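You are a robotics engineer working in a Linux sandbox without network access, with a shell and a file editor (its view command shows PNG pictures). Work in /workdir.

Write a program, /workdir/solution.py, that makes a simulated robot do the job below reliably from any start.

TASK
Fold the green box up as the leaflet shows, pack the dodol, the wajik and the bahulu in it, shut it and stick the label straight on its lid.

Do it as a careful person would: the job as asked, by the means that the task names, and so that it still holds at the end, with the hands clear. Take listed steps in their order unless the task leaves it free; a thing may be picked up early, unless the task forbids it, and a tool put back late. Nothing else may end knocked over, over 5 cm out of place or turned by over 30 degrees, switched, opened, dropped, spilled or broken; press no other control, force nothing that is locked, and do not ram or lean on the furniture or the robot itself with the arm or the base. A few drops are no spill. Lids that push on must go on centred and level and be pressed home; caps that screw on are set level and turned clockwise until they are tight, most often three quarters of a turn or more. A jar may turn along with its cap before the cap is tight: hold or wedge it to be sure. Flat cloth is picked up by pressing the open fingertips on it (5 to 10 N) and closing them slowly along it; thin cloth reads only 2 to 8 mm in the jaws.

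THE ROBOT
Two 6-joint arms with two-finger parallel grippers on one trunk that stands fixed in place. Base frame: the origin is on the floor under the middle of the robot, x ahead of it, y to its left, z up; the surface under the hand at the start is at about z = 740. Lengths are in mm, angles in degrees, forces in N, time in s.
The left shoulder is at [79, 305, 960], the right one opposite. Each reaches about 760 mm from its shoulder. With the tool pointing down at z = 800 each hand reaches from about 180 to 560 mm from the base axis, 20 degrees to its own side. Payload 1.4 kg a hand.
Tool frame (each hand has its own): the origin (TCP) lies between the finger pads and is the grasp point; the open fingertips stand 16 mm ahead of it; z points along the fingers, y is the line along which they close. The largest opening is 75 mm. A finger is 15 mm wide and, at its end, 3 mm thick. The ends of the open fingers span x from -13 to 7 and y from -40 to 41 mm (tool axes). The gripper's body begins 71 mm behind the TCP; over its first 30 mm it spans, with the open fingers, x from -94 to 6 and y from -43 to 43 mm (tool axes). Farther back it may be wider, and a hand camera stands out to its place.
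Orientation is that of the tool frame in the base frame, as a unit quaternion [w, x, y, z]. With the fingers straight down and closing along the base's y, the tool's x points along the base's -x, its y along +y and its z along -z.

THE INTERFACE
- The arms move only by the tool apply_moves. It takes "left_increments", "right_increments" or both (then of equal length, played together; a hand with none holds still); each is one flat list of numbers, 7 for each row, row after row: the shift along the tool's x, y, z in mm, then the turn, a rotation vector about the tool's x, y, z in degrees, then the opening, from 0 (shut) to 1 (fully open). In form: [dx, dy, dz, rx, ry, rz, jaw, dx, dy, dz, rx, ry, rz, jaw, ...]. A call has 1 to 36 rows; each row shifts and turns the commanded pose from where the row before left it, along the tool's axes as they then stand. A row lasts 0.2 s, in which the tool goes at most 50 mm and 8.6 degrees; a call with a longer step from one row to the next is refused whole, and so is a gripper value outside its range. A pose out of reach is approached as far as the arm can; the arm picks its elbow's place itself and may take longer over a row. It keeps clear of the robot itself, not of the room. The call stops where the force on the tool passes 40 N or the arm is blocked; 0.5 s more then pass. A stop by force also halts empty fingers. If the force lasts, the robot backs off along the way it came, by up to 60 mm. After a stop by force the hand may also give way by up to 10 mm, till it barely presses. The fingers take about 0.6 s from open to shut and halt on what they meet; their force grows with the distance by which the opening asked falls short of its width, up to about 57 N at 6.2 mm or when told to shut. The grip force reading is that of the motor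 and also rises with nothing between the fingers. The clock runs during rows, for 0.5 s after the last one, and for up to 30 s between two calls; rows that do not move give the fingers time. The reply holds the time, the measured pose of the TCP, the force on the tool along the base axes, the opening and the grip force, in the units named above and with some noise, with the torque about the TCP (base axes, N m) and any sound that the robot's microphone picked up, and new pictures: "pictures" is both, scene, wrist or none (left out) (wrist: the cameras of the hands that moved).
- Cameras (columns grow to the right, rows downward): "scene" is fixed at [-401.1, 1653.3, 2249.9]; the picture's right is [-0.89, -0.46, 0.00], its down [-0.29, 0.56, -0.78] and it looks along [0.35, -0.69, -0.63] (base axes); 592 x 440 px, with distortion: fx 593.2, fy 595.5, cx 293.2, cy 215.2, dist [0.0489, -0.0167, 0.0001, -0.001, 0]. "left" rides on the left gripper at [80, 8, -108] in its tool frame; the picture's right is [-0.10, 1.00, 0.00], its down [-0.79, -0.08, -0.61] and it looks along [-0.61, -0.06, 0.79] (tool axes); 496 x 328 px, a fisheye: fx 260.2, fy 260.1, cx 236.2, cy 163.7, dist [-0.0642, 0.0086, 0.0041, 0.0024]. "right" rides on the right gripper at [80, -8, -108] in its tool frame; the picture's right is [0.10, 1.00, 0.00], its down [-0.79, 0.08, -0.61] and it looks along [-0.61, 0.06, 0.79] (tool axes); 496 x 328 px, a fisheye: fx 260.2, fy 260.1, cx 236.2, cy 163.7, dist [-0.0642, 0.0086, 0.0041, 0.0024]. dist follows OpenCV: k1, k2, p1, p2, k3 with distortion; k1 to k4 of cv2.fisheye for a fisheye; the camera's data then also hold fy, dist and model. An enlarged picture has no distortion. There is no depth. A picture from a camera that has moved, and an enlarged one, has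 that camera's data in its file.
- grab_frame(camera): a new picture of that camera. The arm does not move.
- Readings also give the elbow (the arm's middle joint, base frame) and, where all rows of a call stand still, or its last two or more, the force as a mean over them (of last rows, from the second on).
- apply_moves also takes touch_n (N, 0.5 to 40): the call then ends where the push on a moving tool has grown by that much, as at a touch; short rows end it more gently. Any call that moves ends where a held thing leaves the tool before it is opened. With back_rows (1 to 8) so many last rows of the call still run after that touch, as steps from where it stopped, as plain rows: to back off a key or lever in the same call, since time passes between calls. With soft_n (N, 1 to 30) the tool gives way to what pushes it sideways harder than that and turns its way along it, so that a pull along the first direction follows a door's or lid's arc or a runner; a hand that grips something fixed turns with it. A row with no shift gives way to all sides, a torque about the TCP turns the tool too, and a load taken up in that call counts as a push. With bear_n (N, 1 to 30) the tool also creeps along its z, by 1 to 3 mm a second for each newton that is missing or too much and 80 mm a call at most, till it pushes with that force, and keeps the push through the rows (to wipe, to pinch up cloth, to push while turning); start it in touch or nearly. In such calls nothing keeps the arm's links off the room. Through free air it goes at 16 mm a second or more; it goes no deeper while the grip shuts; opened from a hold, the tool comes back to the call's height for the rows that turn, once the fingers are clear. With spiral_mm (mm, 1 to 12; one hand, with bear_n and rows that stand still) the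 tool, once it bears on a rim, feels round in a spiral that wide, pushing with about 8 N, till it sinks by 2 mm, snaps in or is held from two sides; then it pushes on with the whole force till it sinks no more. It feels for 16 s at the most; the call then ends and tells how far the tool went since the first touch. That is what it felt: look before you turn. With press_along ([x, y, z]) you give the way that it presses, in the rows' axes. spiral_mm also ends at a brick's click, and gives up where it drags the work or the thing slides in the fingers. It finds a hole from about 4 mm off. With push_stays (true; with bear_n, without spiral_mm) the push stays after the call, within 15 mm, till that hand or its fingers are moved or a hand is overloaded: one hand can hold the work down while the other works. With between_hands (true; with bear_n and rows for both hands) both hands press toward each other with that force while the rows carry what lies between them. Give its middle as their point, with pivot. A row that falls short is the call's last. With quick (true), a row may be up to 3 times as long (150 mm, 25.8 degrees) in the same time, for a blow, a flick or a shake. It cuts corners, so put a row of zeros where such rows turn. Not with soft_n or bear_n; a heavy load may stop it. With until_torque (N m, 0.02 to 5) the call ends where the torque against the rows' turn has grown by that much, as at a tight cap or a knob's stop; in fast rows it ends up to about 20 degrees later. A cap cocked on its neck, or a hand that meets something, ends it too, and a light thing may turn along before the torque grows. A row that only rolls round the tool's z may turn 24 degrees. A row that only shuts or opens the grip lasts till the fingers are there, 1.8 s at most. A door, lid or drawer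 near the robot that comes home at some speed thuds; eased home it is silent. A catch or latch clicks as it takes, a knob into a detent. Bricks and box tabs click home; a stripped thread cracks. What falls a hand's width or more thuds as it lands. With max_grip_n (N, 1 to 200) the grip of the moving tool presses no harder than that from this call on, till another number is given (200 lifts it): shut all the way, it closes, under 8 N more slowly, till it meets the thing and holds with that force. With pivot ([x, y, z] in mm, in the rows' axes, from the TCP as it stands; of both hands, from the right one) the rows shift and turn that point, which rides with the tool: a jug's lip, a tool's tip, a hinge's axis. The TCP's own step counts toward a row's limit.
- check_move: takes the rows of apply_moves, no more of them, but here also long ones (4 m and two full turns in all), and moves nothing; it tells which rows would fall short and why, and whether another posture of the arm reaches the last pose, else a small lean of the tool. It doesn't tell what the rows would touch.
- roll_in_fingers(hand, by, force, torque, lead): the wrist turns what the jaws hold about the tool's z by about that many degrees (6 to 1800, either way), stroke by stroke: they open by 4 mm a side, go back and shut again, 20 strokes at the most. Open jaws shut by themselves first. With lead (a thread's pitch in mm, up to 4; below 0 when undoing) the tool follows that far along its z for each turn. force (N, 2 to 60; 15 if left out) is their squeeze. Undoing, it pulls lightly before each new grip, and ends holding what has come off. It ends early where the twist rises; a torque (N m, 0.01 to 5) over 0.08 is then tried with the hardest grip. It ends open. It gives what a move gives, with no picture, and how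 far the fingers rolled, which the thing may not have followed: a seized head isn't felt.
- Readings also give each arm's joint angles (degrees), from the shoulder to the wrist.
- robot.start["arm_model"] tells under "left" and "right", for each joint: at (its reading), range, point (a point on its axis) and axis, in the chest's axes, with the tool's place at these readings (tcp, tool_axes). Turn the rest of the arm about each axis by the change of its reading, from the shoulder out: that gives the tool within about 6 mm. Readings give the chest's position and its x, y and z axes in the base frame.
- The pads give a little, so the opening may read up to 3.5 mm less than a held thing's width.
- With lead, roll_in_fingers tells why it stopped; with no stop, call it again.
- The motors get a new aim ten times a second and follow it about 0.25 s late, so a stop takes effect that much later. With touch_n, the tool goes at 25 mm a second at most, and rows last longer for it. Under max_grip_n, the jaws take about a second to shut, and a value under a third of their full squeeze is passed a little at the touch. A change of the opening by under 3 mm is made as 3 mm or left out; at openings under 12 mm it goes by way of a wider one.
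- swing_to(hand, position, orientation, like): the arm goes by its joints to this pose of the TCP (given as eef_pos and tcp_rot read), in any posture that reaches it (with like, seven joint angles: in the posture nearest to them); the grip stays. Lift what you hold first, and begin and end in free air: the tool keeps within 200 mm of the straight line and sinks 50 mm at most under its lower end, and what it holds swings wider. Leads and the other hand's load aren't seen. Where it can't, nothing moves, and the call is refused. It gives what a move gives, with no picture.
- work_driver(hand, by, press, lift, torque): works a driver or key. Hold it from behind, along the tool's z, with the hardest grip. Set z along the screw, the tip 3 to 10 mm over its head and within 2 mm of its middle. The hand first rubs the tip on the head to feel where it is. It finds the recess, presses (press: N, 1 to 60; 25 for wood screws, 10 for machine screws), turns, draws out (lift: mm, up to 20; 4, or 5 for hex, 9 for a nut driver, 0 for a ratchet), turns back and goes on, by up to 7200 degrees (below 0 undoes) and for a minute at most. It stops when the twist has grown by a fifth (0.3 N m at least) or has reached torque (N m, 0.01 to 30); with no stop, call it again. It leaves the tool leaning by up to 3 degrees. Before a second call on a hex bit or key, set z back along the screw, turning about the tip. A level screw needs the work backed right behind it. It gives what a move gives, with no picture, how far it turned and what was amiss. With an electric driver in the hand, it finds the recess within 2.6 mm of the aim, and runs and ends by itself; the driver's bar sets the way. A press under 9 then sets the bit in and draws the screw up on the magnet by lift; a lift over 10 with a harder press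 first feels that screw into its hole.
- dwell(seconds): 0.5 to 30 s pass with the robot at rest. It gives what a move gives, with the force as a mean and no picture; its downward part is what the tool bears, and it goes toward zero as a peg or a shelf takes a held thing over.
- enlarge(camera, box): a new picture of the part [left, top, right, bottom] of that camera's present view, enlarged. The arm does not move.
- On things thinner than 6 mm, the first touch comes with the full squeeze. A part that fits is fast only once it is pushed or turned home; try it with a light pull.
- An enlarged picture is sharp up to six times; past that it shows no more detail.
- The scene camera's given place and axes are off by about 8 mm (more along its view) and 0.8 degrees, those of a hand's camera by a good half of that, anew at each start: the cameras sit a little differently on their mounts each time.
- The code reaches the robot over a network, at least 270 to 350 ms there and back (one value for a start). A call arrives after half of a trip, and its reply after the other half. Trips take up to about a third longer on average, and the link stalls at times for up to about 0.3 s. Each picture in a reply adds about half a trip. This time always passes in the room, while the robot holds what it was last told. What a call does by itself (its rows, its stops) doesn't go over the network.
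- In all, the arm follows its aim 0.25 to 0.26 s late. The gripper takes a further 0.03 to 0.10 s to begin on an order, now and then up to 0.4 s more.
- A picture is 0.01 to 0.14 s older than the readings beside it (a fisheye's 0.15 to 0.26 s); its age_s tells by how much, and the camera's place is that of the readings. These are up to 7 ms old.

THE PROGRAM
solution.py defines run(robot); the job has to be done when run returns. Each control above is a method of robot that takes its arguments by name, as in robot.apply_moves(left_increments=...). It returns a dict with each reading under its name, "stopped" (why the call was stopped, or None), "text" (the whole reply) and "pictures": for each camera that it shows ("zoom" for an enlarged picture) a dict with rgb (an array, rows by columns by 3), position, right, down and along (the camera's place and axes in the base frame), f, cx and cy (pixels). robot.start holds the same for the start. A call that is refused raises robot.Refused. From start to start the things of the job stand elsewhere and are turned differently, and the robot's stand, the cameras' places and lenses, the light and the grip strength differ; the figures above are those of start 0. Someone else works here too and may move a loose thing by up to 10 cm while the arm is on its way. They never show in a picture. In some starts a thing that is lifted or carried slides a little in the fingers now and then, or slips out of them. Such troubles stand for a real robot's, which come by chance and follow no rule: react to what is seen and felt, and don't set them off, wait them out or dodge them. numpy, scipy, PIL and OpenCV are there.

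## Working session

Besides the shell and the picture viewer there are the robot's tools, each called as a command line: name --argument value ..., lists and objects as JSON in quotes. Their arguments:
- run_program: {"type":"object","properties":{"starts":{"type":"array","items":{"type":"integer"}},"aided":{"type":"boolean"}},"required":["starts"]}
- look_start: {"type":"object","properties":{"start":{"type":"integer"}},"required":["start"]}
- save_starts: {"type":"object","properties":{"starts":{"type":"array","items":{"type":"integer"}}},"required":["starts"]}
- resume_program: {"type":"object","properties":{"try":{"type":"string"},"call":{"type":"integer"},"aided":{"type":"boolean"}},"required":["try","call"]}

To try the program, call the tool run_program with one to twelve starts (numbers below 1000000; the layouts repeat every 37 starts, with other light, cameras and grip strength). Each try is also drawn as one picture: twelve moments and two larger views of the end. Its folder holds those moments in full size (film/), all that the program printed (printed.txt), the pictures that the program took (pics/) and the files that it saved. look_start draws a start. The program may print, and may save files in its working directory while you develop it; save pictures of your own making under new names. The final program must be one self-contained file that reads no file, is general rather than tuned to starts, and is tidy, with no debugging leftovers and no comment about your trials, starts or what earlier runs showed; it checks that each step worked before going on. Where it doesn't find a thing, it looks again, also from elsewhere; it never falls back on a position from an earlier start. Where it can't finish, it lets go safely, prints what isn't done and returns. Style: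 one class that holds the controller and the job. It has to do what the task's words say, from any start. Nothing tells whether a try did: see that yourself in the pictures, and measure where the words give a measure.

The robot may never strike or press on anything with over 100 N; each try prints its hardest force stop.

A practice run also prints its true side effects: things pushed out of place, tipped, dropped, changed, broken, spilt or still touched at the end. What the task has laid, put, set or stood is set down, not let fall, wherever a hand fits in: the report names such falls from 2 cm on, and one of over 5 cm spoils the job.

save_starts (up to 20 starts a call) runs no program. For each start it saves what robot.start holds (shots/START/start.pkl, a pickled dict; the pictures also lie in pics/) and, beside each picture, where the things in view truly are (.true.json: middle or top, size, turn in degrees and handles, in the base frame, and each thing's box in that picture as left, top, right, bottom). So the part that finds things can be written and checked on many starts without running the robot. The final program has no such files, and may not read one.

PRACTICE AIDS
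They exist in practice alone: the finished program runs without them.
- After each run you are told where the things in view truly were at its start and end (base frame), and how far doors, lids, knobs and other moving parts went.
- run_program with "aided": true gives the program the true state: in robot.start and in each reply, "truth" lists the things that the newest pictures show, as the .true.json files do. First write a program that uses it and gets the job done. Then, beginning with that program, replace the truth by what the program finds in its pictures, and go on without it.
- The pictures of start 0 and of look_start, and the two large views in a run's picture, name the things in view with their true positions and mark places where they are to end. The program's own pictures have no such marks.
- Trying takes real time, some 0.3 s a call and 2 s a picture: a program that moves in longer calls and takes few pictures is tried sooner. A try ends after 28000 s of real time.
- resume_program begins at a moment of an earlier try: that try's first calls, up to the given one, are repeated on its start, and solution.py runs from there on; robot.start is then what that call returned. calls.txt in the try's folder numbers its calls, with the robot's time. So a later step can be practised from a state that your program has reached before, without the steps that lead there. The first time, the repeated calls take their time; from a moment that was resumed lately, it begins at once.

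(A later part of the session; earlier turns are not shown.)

```bash
cd /workdir; cat src/30_plan.py
```

```text
    # ---------------------------------------------------------------- choosing how to do a step

    def step(self, title, run, costs, touch=(), held=False, **phases):
        """A step in the box frame. Its waypoints hold one pose for each of its variants."""
        last = dict(force=np.zeros(3), at=np.zeros(3), angles={})
        for way in sum(phases.values(), []):
            way.update({k: v for k, v in last.items() if way.get(k) is None})
            last = {k: way[k] for k in ("goal", "jaw", "force", "at", "angles")}
        ways = sum(phases.values(), [])
        ways = ways[:1] + [b for a, b in zip(ways, ways[1:]) if b["goal"] is not a["goal"] or b["jaw"] != a["jaw"]]
        s = SimpleNamespace(title=title, run=run, phases=phases, touch=touch, held=held, holders=None, variety=2 + 4 * held,
                            after={}, disturbs=(), mishaps=(), needs=(), spots=None, hold=HOLD, held_from=0, lag=None,
                            goals=np.stack([way["goal"] for way in ways], 1),
                            slabs=[self.slabs(way["angles"]) for way in ways],
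                            jaws=np.tile([float(way["jaw"]) for way in ways], (len(costs), 1)),
                            forces=np.array([way["force"] for way in ways], float),
                            at=np.stack([np.broadcast_to(way["at"], (len(costs), 3)) for way in ways], 1))
        s.gaps = {h: np.min([self.gap(self.hand_balls(h, s.goals[:, k], s.jaws[:, k]), slabs, touch)
                             for k, slabs in enumerate(s.slabs)], 0) for h in HANDS}
        s.costs = {h: costs - np.minimum(s.gaps[h], 8) for h in HANDS}
        return s

    def holders(self, step):
        """The ways in which fingertips, shut or spread, can press the box to the table while a step is done."""
        if step.holders is None:
            spots = step.spots or [(x, y, 2 * HALF_CARD) for x in (-152, -120, -80, -45, -15, 15, 45, 80, 120, 152) for y in (-36, -16, 0, 16, 36)]
            grips = [(0, tilt, jaw) for tilt in (0, 14, -14, 27, -27) for jaw in (45, 70)] + [(0, 0, 0)]
            grips += [(tilt * sin(way), tilt * cos(way), 0) for tilt in (14, 27, 39) for way in range(0, 360, 45)]
            spot, roll, grip = choices(range(len(spots)), range(0, 360, 30), range(len(grips)))
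            places, tilts, jaws = np.array(spots)[spot], np.array(grips)[grip] * (1, 1, 0), np.array(grips)[grip, 2]
            at = np.c_[-6.3 * np.sign(tilts[:, 1].round()), 2.7 * np.sign(tilts[:, 0].round()), 0 * jaws]
            goals, on_top = placed(spin(Z, roll) @ spin(Y, 180) @ spin(tilts, -1.0), places, at), places[:, 2] > WALL
            span = abs(goals[:, :2, 1]) * jaws[:, None] / 2
            left, right = (86 if any(h + " outer" in slabs for slabs in step.slabs) else 155 for h in HANDS)
            good = ((places[:, :2] - span > (-left, -47)) & (places[:, :2] + span < (right, 47))).all(1)
            gaps = np.where(jaws == 0 if step.spots else good, 99.0, 0)
            slabs = {(name, slab[0].round().tobytes()): slab for s in step.slabs[::2] for name, slab in s.items()}
            for key in list(slabs)[::-1]:
                k = np.flatnonzero(gaps > 2)
                balls = self.hand_balls("left", shift(Z * 12 * on_top[k, None]) @ goals[k], jaws[k])
                gaps[k] = np.minimum(gaps[k], self.gap(balls, {key: slabs[key]}))
            good = gaps > 2
            costs = norm(tilts) / 5 * (1 + 2 * on_top) + 4 * on_top + abs(places[:, 1]) / 14 - np.minimum(gaps, 8)
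            step.holders = SimpleNamespace(
                variety=8, touch=(), lag=None, goals=np.stack([shift(0, 0, 40) @ goals, goals], 1)[good],
                slabs=[step.slabs[0], slabs], jaws=np.c_[jaws, jaws][good], forces=np.array([0 * Z, -step.hold * Z]),
                at=np.stack([at, at], 1)[good], gaps=dict.fromkeys(HANDS, gaps[good]), costs=dict.fromkeys(HANDS, costs[good]))
        return step.holders

    def variants(self, step, h, place, margin, count, bias=None):
        """Some of the variants of a step that a hand can do with the box at a place, the best first."""
        index = np.flatnonzero(step.gaps[h] > 0)
        for keys in ([0], [len(step.forces) // 2, -1], slice(None)):
            if not len(index):
                return []
            q, spare = self.motor_angles(h, place @ step.goals[index][:, keys])
            good = (spare.min(1) > 2 + margin / 2) & (abs(np.diff(q, axis=1)).max((1, 2), initial=0) < 200)
            index, q, spare = index[good], q[good], spare[good].min(1)
        costs = step.costs[h][index] - np.minimum(spare, 10)
        ranks = costs + self.random.uniform(0, step.variety, len(costs))
        if bias is not None:
            ranks += bias[index]
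        order, found = np.argsort(ranks), []
        for part in np.split(order, range(count, len(order), count))[:4]:
            if len(found) >= count / 2 or not len(part):
                break
            push = self.torques(self.arms[h], q[part], step.forces @ place[:3, :3].T, step.at[index[part]])
            body = self.body(h, q[part], step.jaws[index[part]], push)
            room = self.room(body, step.touch).min(1)
            if step.lag:
                room = np.minimum(room, step.lag - self.lag(self.arms[h], q[part], push).max(1))
            arm = carry(inv(place), body[:, :, 1, len(self.hand):])
            for k, slabs in enumerate(step.slabs):
                for frame, low, high in slabs.values():
                    room = np.minimum(room, box_distance(carry(inv(frame), arm[:, k]), low, high).min(1) - 42)
            found += [SimpleNamespace(step=step, hand=h, index=index[v], body=body[i], holder=None,
                                      cost=costs[v] - min(room[i], 15)) for i, v in enumerate(part) if room[i] > margin]
        return sorted(found, key=lambda job: job.cost)

    def arrange(self, step, place, margin=0):
        """The best way to do a step with the box at a place, or None. One of the steps that it needs must be possible too."""
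        jobs = []
        for h in HANDS:
            found = self.variants(step, h, place, margin, 12)[:12]
            if found and step.held:
                spots = self.holders(step).goals[:, 1]
                twists = np.array([abs(np.cross(step.goals[job.index, :, :3, 3] - spots[:, None, :3, 3], drag(step.forces))[..., 2]).max(1)
                                   for job in found])
                twists = np.maximum(twists - 3 * step.holders.jaws[:, 0] + 3 * abs(spots[:, 1, 3]) * (spots[:, 2, 3] < 20), 0)
                twists = twists / 25 + 199 * (twists > TWIST)
                middle = np.mean([job.body[:, 1, len(self.fingers):len(self.hand)] for job in found], (0, 1, 2))
                away = np.minimum(norm(carry(place @ spots, (-30, 0, -130)) - middle), 260)
                holders = [holder for bias in (twists.min(0) - away / 8, -away / 4)
                           for holder in self.variants(step.holders, OTHER[h], place, margin, 24, bias)[:24]]
                if not holders:
                    continue
                bodies = np.array([holder.body[1] for holder in holders])[:, None]
                for job, twist in zip(found, twists):
                    gaps = self.apart(job.body[step.held_from::3], bodies).min(1)
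                    costs = (np.array([holder.cost + twist[holder.index] for holder in holders])
                             - np.minimum(gaps, 15) + 199 * (gaps < margin))
                    job.holder, job.cost = holders[costs.argmin()], job.cost + costs.min()
                found = [job for job in found if job.cost < 110 and self.apart(job.body[step.held_from:, None], job.holder.body[:2]).min() > margin]
            jobs += found
        if jobs and step.needs and not any(self.arrange(later, place, margin + 3) for later in step.needs):
            return None
        return min(jobs, key=lambda job: job.cost, default=None)

    def prospects(self, step, places):
        """For many places of the box, the reach that the arms have to spare for a step at best."""
        best = np.full(len(places), -99.0)
        for h in HANDS:
            index = self.random.permutation(np.flatnonzero(step.gaps[h] > 0))[:30]
            k, v = choices(range(len(places)), index)
            spare, count = np.full(len(k), 99.0), len(step.forces)
            for key in (count * 2 // 3, 0, count // 2, count - 1):
                if len(k):
                    goals = places[k] @ step.goals[v, key]
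                    trunk = box_distance(carry(goals, self.hand[-8:, :3]), *PLATE).min(-1) - 45
                    spare = np.min([spare, self.motor_angles(h, goals)[1], trunk], 0)
                    k, v, spare = k[spare > 4], v[spare > 4], spare[spare > 4]
            np.maximum.at(best, k, spare)
        return np.minimum(best, np.max([self.prospects(later, places) for later in step.needs], 0)) if step.needs else best

    # ---------------------------------------------------------------- doing a step

    def approach(self, job):
        job.place, job.slip, job.holding = self.box, np.eye(4), False
        self.reach(job.hand, self.box @ job.step.goals[job.index, 0], job.step.jaws[job.index, 0], job.body)

    def begin(self, job):
        """Brings a hand to its step, with a last look at the box from where it is done."""
        h, planned, angles = job.hand, self.box, dict(self.angles)
        self.approach(job)
        view = self.shoot(h)
        fit = self.look(h, view=view)
        job.place = self.eye(view) @ inv(fit.eye) if fit else self.box
        if (norm(carry(job.place, self.edges.points) - carry(planned, self.edges.points)).max() > 25
                or any(abs(self.angles[name] - angles[name]) > 10 for name in job.step.after)):
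            raise Snag("the box is not as it was")
        self.touched = True

    def hold(self, job):
        """Presses the box to the table with the other hand, which may pinch a panel for that."""
        holder = job.holder
        holder.above, goal = self.box @ holder.step.goals[holder.index, :2]
        self.travel(holder.hand, holder.above, holder.step.jaws[holder.index, 0])
        ways = ([goal, to(rows=2), to(jaw=0, rows=4)] if holder.step.touch else
                [shift(0, 0, 7) @ goal, to(goal, force=-3 * Z, at=holder.step.at[holder.index, 1], rows=2)])
        self.move({holder.hand: ways + [to(force=-job.step.hold * Z, rows=2)]}, 15, max_grip_n=200)
        job.holding = True

    def play(self, job, phase, **options):
        """Does one phase of a step, or some waypoints. The holder pushes back, and a pinching hand keeps the box from turning about it."""
        ways = [dict(way, goal=job.place @ way["goal"][job.index] @ job.slip, force=job.place[:3, :3] @ way["force"],
                     at=np.broadcast_to(way["at"], (len(way["goal"]), 3))[job.index])
                for way in (job.step.phases[phase] if isinstance(phase, str) else phase)]
        plans = {job.hand: ways}
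        if job.holding:
            spot = self.arms[job.holder.hand].goal[:3, 3]
            for way in ways if "pinch" in job.step.phases else ():
                way["twist"] = 0.75 * np.cross(spot - way["goal"][:3, 3], way["force"])[2]
            plans[job.holder.hand] = [to(force=-job.step.hold * Z - drag(row[1][:3]) / 2)
                                      for row in self.expand(job.hand, ways, 14)]
        self.move(plans, 14, **options)

    def bend(self, job):
        """Plays the phases that bend creases, holding where told, and lets go."""
        for phase, seconds in job.step.holds.items():
            self.play(job, phase)
            if seconds:
                self.settle(job.hand, within=2.5)
                self.wait(seconds)
        self.play(job, "leave")
        self.end(job)

    def end(self, job):
        if job.holding:
            holder = job.holder
            self.move({holder.hand: [to(force=0 * Z, rows=2), to(jaw=holder.step.jaws[holder.index, 0], rows=2), holder.above]}, 20)

    def recover(self, snag):
        """Lets go after a step that went wrong and draws both hands back."""
        print("trying again:", snag)
        for h in HANDS:
            with suppress(Snag):
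                if not self.arms[h].load:
                    self.move({h: to(force=0 * Z, jaw=max(self.width(h), 30), rows=3)}, max_grip_n=200)
                    self.resync(h)
        for h in sorted(HANDS, key=lambda h: -self.arms[h].goal[2, 3]):
            a, other = self.arms[h], self.stance(OTHER[h])
            if a.load or (self.gap(self.stance(h)[1], self.box_slabs()) > 25 and a.goal[2, 3] > TABLE + 50):
                continue
            aside = unit((a.goal - self.arms[OTHER[h]].goal)[:3, 3] * (1, 1, 0))
            ways = np.array([a.goal @ shift(0, 0, -50), shift(0, 0, 45) @ a.goal @ shift(0, 0, -30), shift(0, 0, 60) @ a.goal,
                             shift(aside * 25 + Z * 55) @ a.goal])
            q, spare = self.motor_angles(h, ways)
            body = self.body(h, q, a.jaw)
            spare = np.min([spare, self.apart(body, other), self.room(body), 0 * spare], 0)
            with suppress(Snag):
                self.move({h: ways[spare.argmax()]}, 12)
        self.touched = True

    # ---------------------------------------------------------------- moving the box

    def box_room(self, places):
        """What the box has to spare from each thing about it and from the table's edge, at these places."""
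        poses = np.array(list(self.folded().values()))[self.edges.panel]
        points = (poses[:, :3, :3] @ self.edges.points[..., None])[..., 0] + poses[:, :3, 3]
        points = points[np.unique((points / 24).round(), axis=0, return_index=True)[1]]
        points = points[norm(np.maximum(abs(points[:, :2] - (0, 40)) - (70, 60), 0)) > 0].astype(np.float32)
        gaps = [box_distance(carry((inv(frame) @ places).astype(np.float32), points), *np.float32([low, high])).min(-1) - 12
                for frame, low, high in (*self.obstacles.values(), (np.eye(4), *PLATE))]
        floor = carry(places, np.c_[self.panels["floor"].outline, np.zeros(4)])
        weight = carry(places, points.mean(0))[..., 0]
        return np.stack([*gaps, floor[..., 0].min(-1) - self.table_edge - 5, weight - self.table_edge - 80], -1)

    def slide_map(self):
        """A grid of places for the box, how far it has to slide to each, and each one's predecessor on the way."""
        middle = np.array([0, 50 * cos(min(self.angles["back"], 90)), 0])
        x, y, yaw = *carry(self.box, middle)[:2], heading(self.box)
        axes = (x + 20 * np.arange(-((x - 200) // 20), 1 + max(540 - x, 0) // 20),
                y + 20 * np.arange(-(max(y + 180, 0) // 20), 1 + max(180 - y, 0) // 20), yaw + 8.0 * np.arange(-16, 17))
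        grid = np.stack(choices(*axes), -1)
        places, start = planar(*grid.T) @ shift(-middle), norm(grid - (x, y, yaw)).argmin()
        room = np.vstack([self.box_room(part) for part in np.array_split(places, 12)])
        free = np.flatnonzero((room >= np.minimum(room[start] - 2, 0)).all(1))
        room = room[free].min(1)
        i, j = cKDTree(grid[free] / (20, 20, 8)).query_pairs(1.8, output_type="ndarray").T
        lengths = norm((grid[free[i]] - grid[free[j]]) * (1, 1, 2)) * (1 + np.clip(12 - room[i], 0, 30) / 12)
        far, before = dijkstra(coo_matrix((lengths, (i, j)), (len(free),) * 2), False, np.searchsorted(free, start), True)
        return places[free], far + 3 * np.clip(15 - room, 0, 30), before

    def slide_job(self, grips, way):
        """The best of some grips with which a hand can take the box along a way, or along most of it."""
        jobs = []
        for job in grips:
            h, grip = job.hand, job.step.goals[job.index, -2]
            q, spare = self.motor_angles(h, np.stack([way, shift(0, 0, 55) @ way]) @ grip)
            body = self.body(h, q[0], 40)
            jumps = abs(np.diff(q[0], axis=0, prepend=q[0, :1])).max(1)
            count = np.cumprod((spare.min(0) > 3) & (jumps < 100) & (self.room(body) > 0)).sum()
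            if count > 1:
                jobs.append(SimpleNamespace(**{**vars(job), "body": np.concatenate([job.body, body[:count]]), "way": way[:count]}))
                if count == len(way):
                    break
        return max(jobs, key=lambda job: len(job.way), default=None)

    def shift_for(self, steps):
        """A job that slides the box to where some of these steps can be done, or toward such a place."""
        grips = sorted((job for step in self.handles() for h in HANDS for job in self.variants(step, h, self.box, 0, 30)),
                       key=lambda job: job.cost)
        if not grips:
            return None
        places, far, before = self.slide_map()
        some = np.flatnonzero(np.isfinite(far) & (before >= 0))
        some = some[np.argsort(self.random.exponential(1, len(some)) * (far[some] + 100) ** 2)[:260]]
        if not len(some):
            return None
        spare = np.array([self.prospects(step, places[some]) for step in steps])
        aims = np.array([next(iter(step.after), step.title) for step in steps])
        worth = sum(np.where(spare[aims == aim].max(0) > 4, 120 + 4 * np.minimum(spare[aims == aim].max(0), 20), 0) for aim in set(aims))
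        jobs, tries = [], 0
        for k in np.argsort(far[some] - worth):
            hopeful = [step for step, margin in zip(steps, spare[:, k]) if margin > 4]
            tries += len(hopeful)
            if any(self.arrange(step, places[some[k]], 5) for step in hopeful):
                path = [some[k]]
                while before[path[0]] >= 0:
                    path.insert(0, before[path[0]])
                job = self.slide_job(grips, places[path])
                if job and len(job.way) == len(path):
                    return job
                jobs += [(len(path) - 1.3 * len(job.way), job)] if job else []
            if len(jobs) > 5 or tries > 150:
                break
        return min(jobs, key=lambda pair: pair[0])[1] if jobs else None

    def slide(self, job):
        self.begin(job)
        self.pinch(job)
        grip = job.step.phases["pinch"][-1]["goal"][job.index] @ job.slip
        self.move({job.hand: [to(place @ grip, force=-1.5 * Z) for place in job.way[1:]] + [to(rows=2)]}, 16)
        job.place = job.way[-1]
        self.box_places.append(np.r_[job.place[:2, 3], heading(job.place)])
        self.adjust()
        self.play(job, "leave")
```

```bash
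cd /workdir; cat src/01_const.py src/10_arm.py; cat src/60_work.py; cat ex/x2.py ex/res.py
```

```text
# The blank, lying flat. Each panel: its parent, the way in which it extends from its crease,
# the crease's distance from the middle along that way, and its outline from crease end to crease end.
HALF_CARD = 1.5
FLOOR_X, FLOOR_Y, WALL = 98.3, 54.1, 63.1
EAR = [(95, 57), (143, 58), (147, 62), (147, 100), (122, 114), (95, 115.2)]
MIDDLE_PANELS = {
    "front": ("floor", -Y, 54.1, [(-97, -54.1), (-97, -117.3), (-11, -117.3), (-7.5, -109.5), (0, -106.5),
                                  (7.5, -109.5), (11, -117.3), (97, -117.3), (97, -54.1)]),
    "back": ("floor", Y, 54.1, [(97, 54.1), (97, 117.2), (-97, 117.2), (-97, 54.1)]),
    "lid": ("back", Y, 117.2, [(88, 117.2), (88, 221.8), (-88, 221.8), (-88, 117.2)]),
    "tuck": ("lid", Y, 221.8, [(83.5, 221.8), (83.5, 262), (81, 271), (75, 277), (67, 280), (-67, 280),
                               (-75, 277), (-81, 271), (-83.5, 262), (-83.5, 221.8)]),
}
SIDE_PANELS = {
    "front ear": ("front", 95, [(x, -y) for x, y in EAR[::-1]]),
    "back ear": ("back", 95, EAR),
    "outer": ("floor", 98.3, [(98.3, -55.5), (161.3, -55.5), (161.3, 55.5), (98.3, 55.5)]),
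    "top": ("outer", 161.3, [(161.3, -53.5), (168.1, -53.5), (168.1, 53.5), (161.3, 53.5)]),
    "inner": ("top", 168.1, [(168.1, -51.5), (232, -49), (232, 49), (168.1, 51.5)]),
    "wing": ("lid", 87, [(87, 118), (100, 123), (115, 132), (130, 146), (143.5, 165), (143.5, 197), (87, 216.8)]),
}
SLOT = [(89, 17), (89, 39.5), (94, 39.5), (94, 17), (89, 17)]

# The sweets in the order of packing, with the hues of their wrappers (0 is red, 1 yellow), and the things' sizes.
SWEETS = {"dodol": (0.15, 0.55), "wajik": (0.55, 1.0), "bahulu": (-0.3, 0.15)}
SWEET, FEEDER, LABEL = np.array([46.0, 85, 18]), np.array([118.0, 120, 75]), np.array([60.0, 80])

# The left gripper's outline as its camera sees it when it is open, from the fingertips.
GRIPPER_OUTLINE = [
    [(6.5, -62, -75), (7.4, -61.1, -71.3), (7.4, -55.1, -56.6), (7.1, -47.6, -38), (6.7, -44.4, -28.9),
     (6, -40.2, -1.3), (6, -37.5, -1.3), (-7.3, -37.5, -1.6), (-37.1, -37.5, -44.1), (-48.4, -37.5, -60.8)],
    [(-36.4, 37.5, -47.6), (-8.8, 37.5, -3.4), (6, 37.5, -1.3), (6, 40.2, -1.3), (7.2, 44.4, -29.9),
     (7.6, 49.8, -44), (7.1, 59.8, -67), (6.4, 60.6, -80.6)],
    [(2.3, -17.9, -88.6), (2.3, -1, -88.6)],
    [(8.4, 3.1, -81.7), (8.5, 21, -81.7)],
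]

PALM = np.array([8.4, 0, -81.7])

# For each joint: how far its motor and its gear give (degrees per N m), and its dead band from friction.
SOFTNESS = 1 / np.radians([80, 80, 80, 10, 10, 10])
GIVE = np.array([0.1, 0.03, 0.04, 0.25, 0.55, 0.4])
DEAD_BAND = np.array([0.22, 0.9, 0.62, 0.63, 0.48, 0.5])
# How far the fingertips may be told beyond what they press on before the robot takes the arm for blocked.
LONGEST_LAG, SHOVE_LAG = 128.0, 190.0
# What is learnt about an arm: joint offsets, pose of its base, pose of its camera, give under load.
ARM_MEAN = np.r_[np.zeros(18), 0, 0, -0.1, 0.6, 0.9, 0]
ARM_SPREAD = np.r_[np.full(6, 3.0), 1, 1, 1, 15, 15, 8, 0.4, 0.4, 0.4, 4, 4, 6, 0.01, 0.2, 0.3, 0.5, 0.5, 0.5]
LOOK_NOISE = np.r_[np.full(3, 0.15), np.full(3, 0.7)]
PLATE = (np.array([-150, -600, 801]), np.array([151, 600, 864]))

# A crease: its stiffness (N mm per degree and mm of length), the share of a bend that stays, the bend
# that springs back whole, and the time in which that part sets too while the bend is held.
CREASE, SET_SHARE, YIELD, CREEP = 0.013, 0.6, 15.0, 10.0
# Flaps that are lifted off the table: their length, and where along the crease they can be taken.
FLAPS = {"front": (63.2, (-72, -45, 45, 72)), "tuck": (58.2, (-48, 0, 48)),
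         **{f"{h} inner": (60.0, (0,)) for h in HANDS}, **{f"{h} wing": (56.5, (181 * SIDE[h],)) for h in HANDS}}
HOLD, PINCH_HOLD, LEVER_PRESS, PINCH_PRESS, SWEET_GRIP, TWIST = 15.0, 7.0, 19.0, 3.8, 4.0, 450.0
FLAP_TIME, WALL_TIME = 14, 18
# Pressing a rolled wall home: where along it the palm bears, the steady force and the brief one, and the jaws' openings.
RIDGE_SPOT, RIDGE_PRESS, SHOVE, LOOSE, SNUG = -36.0, 27.0, 37.0, 14.5, 9.8
# Grips on a sweet: how far the hand leans along it, and how far from its middle it is taken.
GRIP_LEANS, GRIP_OFFSETS = (0, 14, -14, 24, -24, 31, -31, 42, -42, 55, -55), (0, 8, -8, 15, -15, 26, -26)
# How far from the label's middle the fingertips hold it and how far it follows them as they leave; the middle of the shut lid's top.
LABEL_GRIP, LABEL_DRAG, LID = 23.0, 3.0, np.array([0, 1.8, WALL + 2 * HALF_CARD])


class Snag(Exception):
    """A step that did not go as planned."""


def to(goal=None, **more):
    """A waypoint: goal (pose of the fingertips), force, at (where it acts), jaw, step, rows, angles (of the box)."""
    return dict(more, goal=goal)


def aimed(along, x):
    """The turn of a hand with its fingers along a way and its camera toward x."""
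    along = unit(along)
    x = unit(x - along * dot(along, np.asarray(x, float))[..., None])
    return np.stack(np.broadcast_arrays(x, np.cross(along, x), along), -1)


def placed(turn, place, at=(0, 0, 0)):
    """The pose with this turn that puts the hand's point `at` on a place."""
    return pose(turn, place) @ shift(-np.asarray(at, float))


def choices(*lists):
    """All the combinations of some values, as one array for each list."""
    return [v.ravel() for v in np.meshgrid(*(np.asarray(v) for v in lists), indexing="ij")]


def uprights(tilts=(14, 28)):
    """Turns of a hand that points more or less down, and their tilts."""
    tilt, way, roll = choices((0, *tilts), range(0, 360, 45), range(0, 360, 45))
    tilt, way, roll = (v[(tilt > 0) | (way == 0)] for v in (tilt, way, roll))
    return spin(np.c_[cos(way), sin(way), 0 * way], tilt) @ spin(Z, roll) @ spin(Y, 180), tilt


def drag(force):
    """The level part of a force on the box, less the friction that its downward part makes."""
    level = force * (1, 1, 0)
    return level * np.clip(1 + 0.3 * force[..., 2] / (norm(level) + 0.01), 0, 1)[..., None]


def block(place, size):
    return place, size * (-0.5, -0.5, 0), size * (0.5, 0.5, 1)


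def box_distance(points, low, high):
    gap = np.maximum(low - points, points - high)
    return norm(np.maximum(gap, 0)) + np.minimum(gap.max(-1), 0)


class Packer:
    """The controller of the two arms, and the job."""

    def __init__(self, robot):
        self.robot = robot
        self.reply = robot.start
        self.arms = {h: self.read_arm(h) for h in HANDS}
        self.build_blank()
        self.build_gripper()
        self.angles = dict.fromkeys(self.panels, 0.0)
        self.unsure = dict.fromkeys(list(self.panels)[1:], 0.2)
        self.box_places = []
        self.touched = True
        self.looks = []
        self.obstacles = {}
        self.things = {}
        self.packed = {}
        self.failures = {}
        self.clicks = 0
        self.table_edge = 0.0
        self.random = np.random.default_rng(0)
        for h in HANDS:
            self.resync(h)

    # ---------------------------------------------------------------- kinematics

    def read_arm(self, h):
        model = self.robot.start["arm_model"][h]
        used = [0, 1, 3, 4, 5, 6]
        chest = np.array(self.robot.start["chest position"]).round(-1)
        a = SimpleNamespace(at=np.array(model["at"])[used], range=np.array(model["range"])[used],
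                            points=np.array(model["point"])[used] + chest,
                            axes=unit(np.array(model["axis"])[used]))
        a.tool = pose(Rotation.from_matrix(np.transpose(model["tool_axes"])).as_matrix(),
                      model["tcp"] + chest) @ shift(0, 0, TIP)
        a.cross = np.cross(np.eye(3), a.axes[:, None])
        a.wrist = a.points[5] + a.axes[5] * dot(a.points[4] - a.points[5], a.axes[5])
        a.ahead = np.cross(a.axes[1], Z) * np.sign(dot(np.cross(a.axes[1], Z), a.points[1] - a.points[0]))
        a.mount = inv(self.read_pose(h)) @ camera_pose(self.robot.start["pictures"][h])
        a.learnt, a.mean, a.weight = ARM_MEAN.copy(), ARM_MEAN.copy(), np.diag(ARM_SPREAD ** -2.0)
        a.jaw, a.load, a.white = self.reply[h + "_grip_width"], 0, None
        a.told, a.adrift = self.read_pose(h), False
        return a

    def read_pose(self, h):
        w, x, y, z = self.reply[h + "_tcp_rot"]
        return pose(Rotation.from_quat([x, y, z, w]).as_matrix(), self.reply[h + "_eef_pos"]) @ shift(0, 0, TIP)

    @staticmethod
    def chain(a, q):
        """Fingertip poses, joint points and joint axes for rows of joint angles."""
        turn, place = np.broadcast_to(np.eye(3), q.shape[:-1] + (3, 3)), np.zeros(3)
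        s, c = sin(q - a.at)[..., None, None], cos(q - a.at)[..., None, None]
        points, axes = [], []
        for i, k in enumerate(a.cross):
            axes.append(turn @ a.axes[i])
            points.append(turn @ a.points[i] + place)
            turn = turn @ (np.eye(3) + s[..., i, :, :] * k + (1 - c[..., i, :, :]) * (k @ k))
            place = points[-1] - turn @ a.points[i]
        return pose(turn, place) @ a.tool, np.stack(points, -2), np.stack(axes, -2)

    def solve(self, a, goal):
        """Joint angles for fingertip poses, and how many degrees they stay within the arm's reach."""
        def signed(u, v, axis):
            return np.degrees(np.arctan2(dot(np.cross(u, v), axis), dot(u, v) - dot(u, axis) * dot(v, axis)))

        def flat(v, ahead=a.ahead):
            return dot(v, ahead) + 1j * v[..., 2]

        wrist = goal[..., :3, :3] @ carry(inv(a.tool), a.wrist) + goal[..., :3, 3]
        ahead = unit((wrist - a.points[0]) * (1, 1, 0))
        roll = goal[..., :3, :3] @ (a.tool[:3, :3].T @ a.axes[5])
        pitch = np.angle(flat(roll, ahead) / flat(a.axes[5]))
        upper, fore = flat(a.points[2] - a.points[1]), flat(a.points[3] - a.points[2])
        reach = (flat(wrist - a.points[0], ahead) - flat(a.points[1] - a.points[0])
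                 - flat(a.wrist - a.points[3]) * np.exp(1j * pitch))
        inner = (abs(reach) ** 2 - abs(upper) ** 2 - abs(fore) ** 2) / (2 * abs(upper * fore))
        elbow = -np.arccos(np.clip(inner, -1, 1)) - np.angle(fore / upper)
        shoulder = np.angle(reach / (upper + fore * np.exp(1j * elbow)))
        sense = a.axes[1:4] @ np.cross(a.ahead, Z)
        q = np.zeros(goal.shape[:-2] + (6,)) + a.at
        q[..., 0] += signed(a.ahead, ahead, a.axes[0])
        q[..., 1:4] += np.degrees(np.stack([shoulder, elbow, pitch - shoulder - elbow], -1)) * np.sign(sense)
        q[..., 3] = wrap(q[..., 3])
        axes = self.chain(a, q)[2]
        q[..., 4] += signed(axes[..., 5, :], roll, axes[..., 4, :])
        tool, _, axes = self.chain(a, q)
        q[..., 5] = wrap(q[..., 5] + signed(tool[..., :3, 0], goal[..., :3, 0], axes[..., 5, :]))
        spare = np.minimum(q - a.range[:, 0], a.range[:, 1] - q).min(-1)
        return q, np.minimum(np.minimum(spare, 162 - q[..., 2]), (0.89 - inner) * 150)

    def torques(self, a, q, force=None, at=None):
        """Joint torques (N m): of the arm's own weight, or of a force at a point of the hand."""
        tool, points, axes = self.chain(a, q)
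        if force is not None:
            point = (tool[..., :3, :3] @ at[..., None])[..., 0] + tool[..., :3, 3]
            return dot(np.cross(point[..., None, :] - points, force[..., None, :]), axes) / 1000
        masses = ((1.2, points[..., 1:3, :].mean(-2), 1), (1.0, points[..., 2:4, :].mean(-2), 2),
                  (0.4, points[..., 4, :], 3), (1.0, carry(tool, (-40, 0, -126)), 5))
        return sum(dot(np.cross(centre[..., None, :] - points, -9.81 * mass * Z), axes) * (np.arange(6) <= link)
                   for mass, centre, link in masses) / 1000

    def lag(self, a, q, push):
        """How far beyond their place the fingertips have to be told for the soft joints to make these torques."""
        return norm((self.chain(a, q + push * (SOFTNESS + GIVE))[0] - self.chain(a, q)[0])[..., :3, 3])

    @staticmethod
    def base(a, learnt):
        return shift(a.points[0]) @ motion(learnt[6:12]) @ shift(-a.points[0])

    def true_pose(self, a, q, learnt):
        """Where the fingertips truly are when the motors of the unloaded arm read q."""
        return self.base(a, learnt) @ self.chain(a, q + learnt[:6] + learnt[18:] * self.torques(a, q))[0]

    def motor_angles(self, h, goal):
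        """The readings at which the fingertips truly are at these poses, and the reach to spare."""
        a = self.arms[h]
        true, spare = self.solve(a, inv(self.base(a, a.learnt)) @ goal)
        q = true - a.learnt[:6]
        q = q - a.learnt[18:] * self.torques(a, q)
        return q, np.minimum(spare, np.minimum(q - a.range[:, 0], a.range[:, 1] - q).min(-1))

    def joints(self, h):
        """The joint angles as read, less what the arm gives under the force that it exerts."""
        a = self.arms[h]
        return self.solve(a, self.read_pose(h))[0] - GIVE * a.push

    def where(self, h):
        """The true pose of the fingertips now."""
        return self.true_pose(self.arms[h], self.joints(h), self.arms[h].learnt)

    def width(self, h):
        return self.reply[h + "_grip_width"]

    # ---------------------------------------------------------------- moving

    def resync(self, h):
        """Takes the hand's present pose for its aim."""
        a = self.arms[h]
        a.effort, a.push, a.sense = np.zeros(7), np.zeros(6), np.zeros(6)
        a.q, a.goal = self.joints(h), self.where(h)

    def anchor(self, h):
        """Tells a free hand an absolute pose, since a call that fell short leaves its commanded pose in doubt."""
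        a, (place, turn, joints) = self.arms[h], (self.reply[h + key] for key in ("_eef_pos", "_tcp_rot", "_joint angles"))
        with suppress(self.robot.Refused):
            told = self.read_pose(h)
            self.reply = self.robot.swing_to(hand=h, position=list(place), orientation=list(turn), like=list(joints))
            a.told, a.adrift = told, False

    def expand(self, h, ways, step):
        """Rows (pose, effort, jaw, longest lag) that lead the hand through the waypoints. An effort is force, at and twist."""
        a = self.arms[h]
        goal, effort, jaw, rows = a.goal, a.effort, a.jaw, []
        for way in ways if isinstance(ways, list) else [ways]:
            way = way if isinstance(way, dict) else to(way)
            end = goal if way["goal"] is None else way["goal"]
            end_effort = np.r_[way.get("force", effort[:3]), way.get("at", effort[3:6]),
                               way.get("twist", 0 if "force" in way else effort[6])]
            turn, line = six(inv(goal) @ end)[:3], end[:3, 3] - goal[:3, 3]
            if abs(way.get("jaw", jaw) - jaw) >= 3 or way.get("jaw") in (0, OPEN):
                jaw = way["jaw"]
            landing = -line[2] / 6 * (end[2, 3] - abs(end[2, 1]) * jaw / 2 < TABLE + 12)
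            n = max(way.get("rows", 1), int(np.ceil(max(norm(line) / way.get("step", step), norm(turn) / 7.5, landing) - 1e-6)))
            for t in np.arange(1, n + 1) / n:
                rows.append((pose(goal[:3, :3] @ spin(turn, t), goal[:3, 3] + line * t), effort + (end_effort - effort) * t,
                             jaw, way.get("lag", LONGEST_LAG)))
            goal, effort = end, end_effort
        return rows

    def move(self, plans, step=30, **options):
        """Leads one hand or both through their waypoints, allowing for friction and for the soft joints."""
        plans = {h: self.expand(h, ways, step) for h, ways in plans.items()}
        solved = {}
        for h, rows in plans.items():
            a = self.arms[h]
            goals, efforts, _, longest = map(np.array, zip(*rows))
            q, spare = self.motor_angles(h, goals)
            if spare.min() < -1.5:
                raise Snag(f"the {h} hand can't reach there")
            pushes = self.torques(a, q, efforts[:, :3], efforts[:, 3:6]) + self.chain(a, q)[2][..., 2] * efforts[:, 6:] / 1000
            solved[h] = q, pushes * (longest / np.maximum(self.lag(a, q, pushes), longest))[:, None]
        orders = {}
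        for h, (q, pushes) in solved.items():
            a, orders[h] = self.arms[h], []
            for angles, a.push, (a.goal, a.effort, a.jaw, _) in zip(q, pushes, plans[h]):
                a.q, a.sense = angles, np.clip(a.sense + (angles - a.q) / 0.25, -1, 1)
                orders[h].append(self.order(a))
        self.send(orders, **options)

    @staticmethod
    def order(a):
        """The joint angles and the opening that an arm has to be told."""
        return a.q + DEAD_BAND * a.sense + a.push * (SOFTNESS + GIVE), 0 if a.load else a.jaw

    def settle(self, *hands, times=2, within=1.0):
        """Nudges the joints that friction has left off their aim."""
        for _ in range(times):
            orders = {}
            for h in hands:
                a = self.arms[h]
                if norm(a.goal[:3, 3] - self.where(h)[:3, 3]) < within:
                    continue
                off = a.q - self.joints(h)
                further = np.where(off * a.sense > 0, a.sense + off / DEAD_BAND, np.sign(off))
                a.sense = np.where(abs(off) > (0.08, 0.08, 0.08, 0.2, 0.2, 0.3), further, a.sense)
                orders[h] = [self.order(a)]
            if orders:
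                self.send(orders)

    def send(self, orders, **options):
        """Plays rows of joint angles and openings. A flap that shifts in the fingers halts a call, which is then taken up again."""
        orders = {**{h: [self.order(a)] for h, a in self.arms.items() if a.push.any()}, **orders}
        count, aims, done = max(map(len, orders.values())), {}, 0
        for h, order in orders.items():
            a, (q, jaws) = self.arms[h], zip(*order, *order[-1:] * (count - len(order)))
            aims[h] = self.chain(a, np.clip(q, a.range[:, 0] + 0.4, a.range[:, 1] - 0.4))[0], jaws
        while done < count:
            rows, reached = {h: [] for h in aims}, []
            while done < count:
                steps = {h: six(shift(0, 0, TIP) @ inv(self.arms[h].told) @ aims[h][0][done] @ shift(0, 0, -TIP)) for h in aims}
                n = 1 + int(max(max(norm(step[:3]) / 8.5, norm(step[3:]) / 49) for step in steps.values()))
                if len(reached) + n > 36:
                    break
                for h, (poses, jaws) in aims.items():
                    parts = motion(steps[h] * np.arange(n + 1)[:, None] / n)
                    rows[h] += [[*d[3:], *d[:3], min(jaws[done] / OPEN, 1)] for d in six(inv(parts[:-1]) @ parts[1:])]
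                    self.arms[h].told = poses[done]
                reached, done = reached + [done] * n, done + 1
            self.reply = self.robot.apply_moves(**{h + "_increments": np.ravel(r).tolist() for h, r in rows.items()}, **options)
            self.clicks += str(self.reply.get("heard")).count("click")
            fault = self.reply["stopped"] or next((k + str(v) for k, v in self.reply.items() if "out of reach" in k), "")
            row = re.search(r"row (\d+).*held thing left", fault)
            for h in aims if fault else ():
                a = self.arms[h]
                a.adrift = a.push.any() or not self.reply["stopped"]
                if self.reply["stopped"]:
                    a.told = self.chain(a, self.solve(a, self.read_pose(h))[0] + GIVE * a.push * 0.7)[0]
            if row and not any(self.arms[h].load for h in aims):
                done = min(reached[min(int(row[1]), len(reached) - 1)], count - 1)
            elif fault:
                for h in aims:
                    self.resync(h)
                raise Snag("the arm stopped: " + fault)

    def await_jaws(self, h):
        """Gives closing fingers the time to meet what is between them."""
        for _ in range(5):
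            before = self.width(h)
            self.send({h: [self.order(self.arms[h])]})
            if before - self.width(h) < 0.5:
                return

    def wait(self, seconds):
        self.reply = self.robot.dwell(seconds=seconds)
        self.clicks += str(self.reply.get("heard")).count("click")

    # ---------------------------------------------------------------- the job

    def get_bearings(self):
        """Learns the errors of both arms from the flat blank, and finds the table's edge and the things."""
        views = [self.prepare(h, self.robot.start["pictures"][h]) for h in HANDS]
        for view in views:
            self.fit_mount(view)
            self.look(view.hand, view)
        for h in HANDS:
            self.park(OTHER[h])
            views += self.calibrate(h, 9)
            colours = np.vstack([view.rgb[::6, ::6].reshape(-1, 3) for view in views if view.hand == h])
            self.arms[h].white = np.median(colours[colours.min(1) > np.percentile(colours.min(1), 60)], 0)
        self.table_edge = self.find_table_edge(views)
        self.note_leaflet()
        for view in views:
            self.notice(view)
            if view.hand == "right" and "label" not in self.things:
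                self.note_label(view)
        self.seek_label()
        for name in SWEETS:
            if name not in self.things:
                self.seek(name)
        self.note_leaflet()

    def note_leaflet(self):
        """Keeps the arms from the back of the table, where the leaflet stands, except where things are known to lie."""
        back = max(self.table_edge + 460, carry(self.box, self.edges.points)[:, 0].max())
        ys = [place[1, 3] for _, place in self.things.values() if place[0, 3] > back - 110]
        left, right = min([y - 85 for y in ys if y > 0] + [600]), max([y + 85 for y in ys if y < 0] + [-600])
        self.obstacles["leaflet"] = (planar(back, 0, 0) @ pose(spin(Y, 20)), np.array([0, right, 0]), np.array([200, left, 300]))

    def persist(self, lack, one_try, tries):
        """Repeats a stage until it finds that it is done."""
        for _ in range(tries):
            try:
                if one_try():
                    return
            except Snag as snag:
                self.recover(snag)
                self.inspect("left", {})
        raise Snag(lack)

    def work(self):
        try:
            self.get_bearings()
            self.persist("the box is not folded", self.fold_tray, 75)
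            for name in SWEETS:
                self.persist(f"the {name} is not packed", lambda: self.pack(name), 12)
            self.persist("the lid is not shut", self.shut_lid, 20)
            self.persist("the label is not on the lid", self.stick_label, 5)
            self.persist("the lid has not stayed shut", self.shut_lid, 3)
            print("done")
        except Snag as snag:
            print("not done:", snag)
        for h in HANDS:
            with suppress(Snag):
                self.arms[h].load = 0
                self.travel(h, shift(0, 0, 60) @ self.arms[h].goal, OPEN)
                self.park(h)
import glob
def _begin(s, job):
    c = vars(s).setdefault('count', {}); key = job.step.title
    if key.split()[0] in ('roll', 'raise', 'shut', 'lift', 'bend', 'push'): c[key] = c.get(key, 0) + (1 if key[:4] in 'roll shut' else .4)
    g = job.step.goals[job.index, 0]
    say(f"=== {job.step.title} by {job.hand} t={s.reply['t']} cost {job.cost:.0f} along {g[:3, 2] * 10} box {s.box_places[-1]}", 'to %s' % np.r_[job.way[-1, :2, 3], heading(job.way[-1])] if hasattr(job, 'way') else ''); Packer.begin(s, job)
def _play(s, job, phase, **o):
    Packer.play(s, job, phase, **o); phase = phase if isinstance(phase, str) else 'f%.0f' % phase[0]['force'][2]; s.state(phase, job.hand, *([job.holder.hand] if job.holding else []))
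    if re.search(SNAP, job.step.title + ':' + phase): zoom(s, s.where(job.hand)[:3, 3], job.step.title + ':' + phase)
def zoom(s, point, tag='', half=46):
    if SIM(s): return
    c = s.robot.start['pictures']['scene']; u, v = np.clip(project(c, carry(inv(camera_pose(c)), point)), 50, (540, 390))
    r = s.robot.enlarge(camera='scene', box=[int(u - half), int(v - half * .75), int(u + half), int(v + half * .75)])
    im = cv2.resize(r['pictures']['zoom']['rgb'][..., ::-1], (400, 300), interpolation=cv2.INTER_AREA); cv2.putText(im, f'{s.robot.n} {tag}', (4, 14), 0, .45, (0, 255, 255), 1); cv2.imwrite(f'z{s.robot.n:04d}.png', im)
Dev.begin, Dev.play = _begin, _play
SNAP = '^(roll|raise|bend|peel|lay|shut).*:(over|down|squeeze|leave|on|off|tuck|home)'
def _recover(s, e): say('SNAG', e); Packer.recover(s, e)
Dev.recover = _recover
def print(*a): pass
def SIM(p): return 'err' in vars(p.robot.r)
def _fit_mount(p, view):
    if not SIM(p): return Packer.fit_mount(p, view)
    h = view.hand; a = p.arms[h]
    a.mean[12:18] = a.learnt[12:18] = p.robot.r.err[h][12:18] + p.random.normal(0, 1, 6) * np.repeat((.08, .5), 3); a.weight[12:18, 12:18] = np.diag(np.repeat((.1, .6), 3) ** -2.)
Dev.fit_mount = _fit_mount
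def true_pose_of(p, name, z=TABLE):
    t = p.robot.truth[name]; return vars(p).get('offset', np.eye(4)) @ planar(*t['centre'][:2], t['yaw'], z)
def report_things(p):
    for name, (far, place) in [*p.things.items(), *((k, (0, p.box @ v)) for k, v in p.packed.items())]:
        key = {'feeder': 'label feeder'}.get(name, name)
        if key in p.robot.truth:
            d = inv(true_pose_of(p, key)) @ place; say(f'   thing {name} far {far:.0f} at {place[:2, 3]} {heading(place):.0f} off {d[:2, 3]} {wrap(2 * heading(d)) / 2:.1f}')
def start_up(p):
    p.get_bearings(); t = p.robot.truth['green box']; p.offset = p.box @ inv(planar(*t['centre'][:2], t['yaw']))
    say('edge', p.table_edge, 'offset', p.offset[:2, 3], heading(p.offset), 't', p.reply['t']); report_things(p)
def checkpoint(p, k):
    if SIM(p):
        v, p.views = p.views, []; log = p.robot.r.__dict__.pop('log', None)
        pickle.dump((p.__dict__ | dict(robot=None), p.robot.r, p.robot.n), open(f'ck{k}.pkl', 'wb')); p.views = v; p.robot.r.log = log
    else: pickle.dump((p.__dict__ | dict(robot=None, views=[]), p.robot.start, p.robot.truth, p.robot.n), open(f'ck{k}_call{p.robot.n}.pkl', 'wb')); p.dump()
def true_place(s):
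    M = true_pose_of(s, 'green box'); return np.r_[M[:2, 3], heading(M)]
def TN(n): return 'green box ' + {'front': 'front wall', 'back': 'back wall', 'tuck': 'tuck flap'}.get(n, n.replace('inner', 'inner wall').replace('outer', 'outer wall').replace('top', 'wall top').replace('wing', 'lid wing'))
def _inspect(s, h, after, *more):
    s.robot.lately = set(); ok = Packer.inspect(s, h, after, *more); off = wrap(s.box_places[-1] - true_place(s))
    fresh = [n for n in list(s.panels)[1:] if TN(n) in s.robot.lately]
    bad = {n: (round(s.angles[n]), round(s.now(n))) for n in fresh if 'top' not in n and abs(s.flap_angle(n) - s.now(n) - (s.now(n.replace('inner', 'top')) if 'inner' in n else 0)) > 9 + 5 * ('wing' in n or 'ear' in n)}
    if norm(off * (1, 1, 3)) > 12 and 'green box' in s.robot.lately: bad['place'] = off
    if bad or not ok: say('   INSPECT', ok, bad)
    if bad and CHEAT:
        s.angles.update({n: s.now(n) for n in fresh}); s.unsure = dict.fromkeys(s.unsure, 2.)
        if 'place' in bad: s.box_places.append(true_place(s)); s.adjust(); s.touched = True; s.look(h)
    return ok
CHEAT = True
def _anchor(s, h):
    a = s.read_pose(h); t = s.reply['t']; Packer.anchor(s, h); say('   ANCHOR', h, s.arms[h].adrift, six(inv(a) @ s.read_pose(h)), s.reply['t'] - t)
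Dev.anchor = _anchor
Dev.inspect = _inspect
def _persist(s, lack, one_try, tries):
    def f():
        s.k = vars(s).get('k', 0) + 1; checkpoint(s, s.k); say(f'steps {s.k} {lack}')
        if s.reply['t'] > LIMIT or s.k > STEPS or max([0, *vars(s).get('count', {}).values()]) > REPEAT: raise Over
        try: return one_try()
        except (Snag, Over): raise
        except Exception: say(traceback.format_exc()); s.errors = vars(s).get('errors', 0) + 1; raise Snag('error') if s.errors < 3 else Over
    Packer.persist(s, lack, f, tries)
Dev.persist = _persist
def stages(p):
    p.persist('fold', p.fold_tray, 75); say('TRAY DONE')
    for name in SWEETS: p.persist(name, lambda: p.pack(name), 12); report_things(p)
    p.persist('shut', p.shut_lid, 20); p.persist('label', p.stick_label, 5); say('ALL DONE')
def experiment(p, first=0):
    if not first: start_up(p); checkpoint(p, 0)
    try: stages(p)
    except (Over, Snag) as e: say('END', repr(e))
    p.state('end')
LIMIT, STEPS, REPEAT = 1700, 99, 1.9
def split(s, job, phase, **o):
    ways = job.step.phases[phase]
    for k, w in enumerate(ways): job.step.phases[f'{phase}{k}'] = [w]; s.play(job, f'{phase}{k}', **o)
def resumed(robot, path):
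    state, start, truth, n = pickle.load(open(path, 'rb'))
    p = Dev.__new__(Dev); p.__dict__.update(state); p.robot = Spy(robot); p.robot.start, p.robot.n = start, n; p.robot.truth = {**truth, **p.robot.truth}
    return p
def _press_tabs(s, job):
    s.watch = job.hand
    try: Packer.press_tabs(s, job)
    finally: s.watch = None
    say('TABS', job.step.title, 'clicks', s.clicks, 't', s.reply['t'])
    if not s.clicks: s.count[job.step.title] = s.count.get(job.step.title, 0) + NOCLICK
NOCLICK = 0.5
def _wait(s, seconds):
    Packer.wait(s, seconds)
    if vars(s).get('watch'): s.state(f'wait{seconds}', s.watch)
Dev.press_tabs, Dev.wait = _press_tabs, _wait
```

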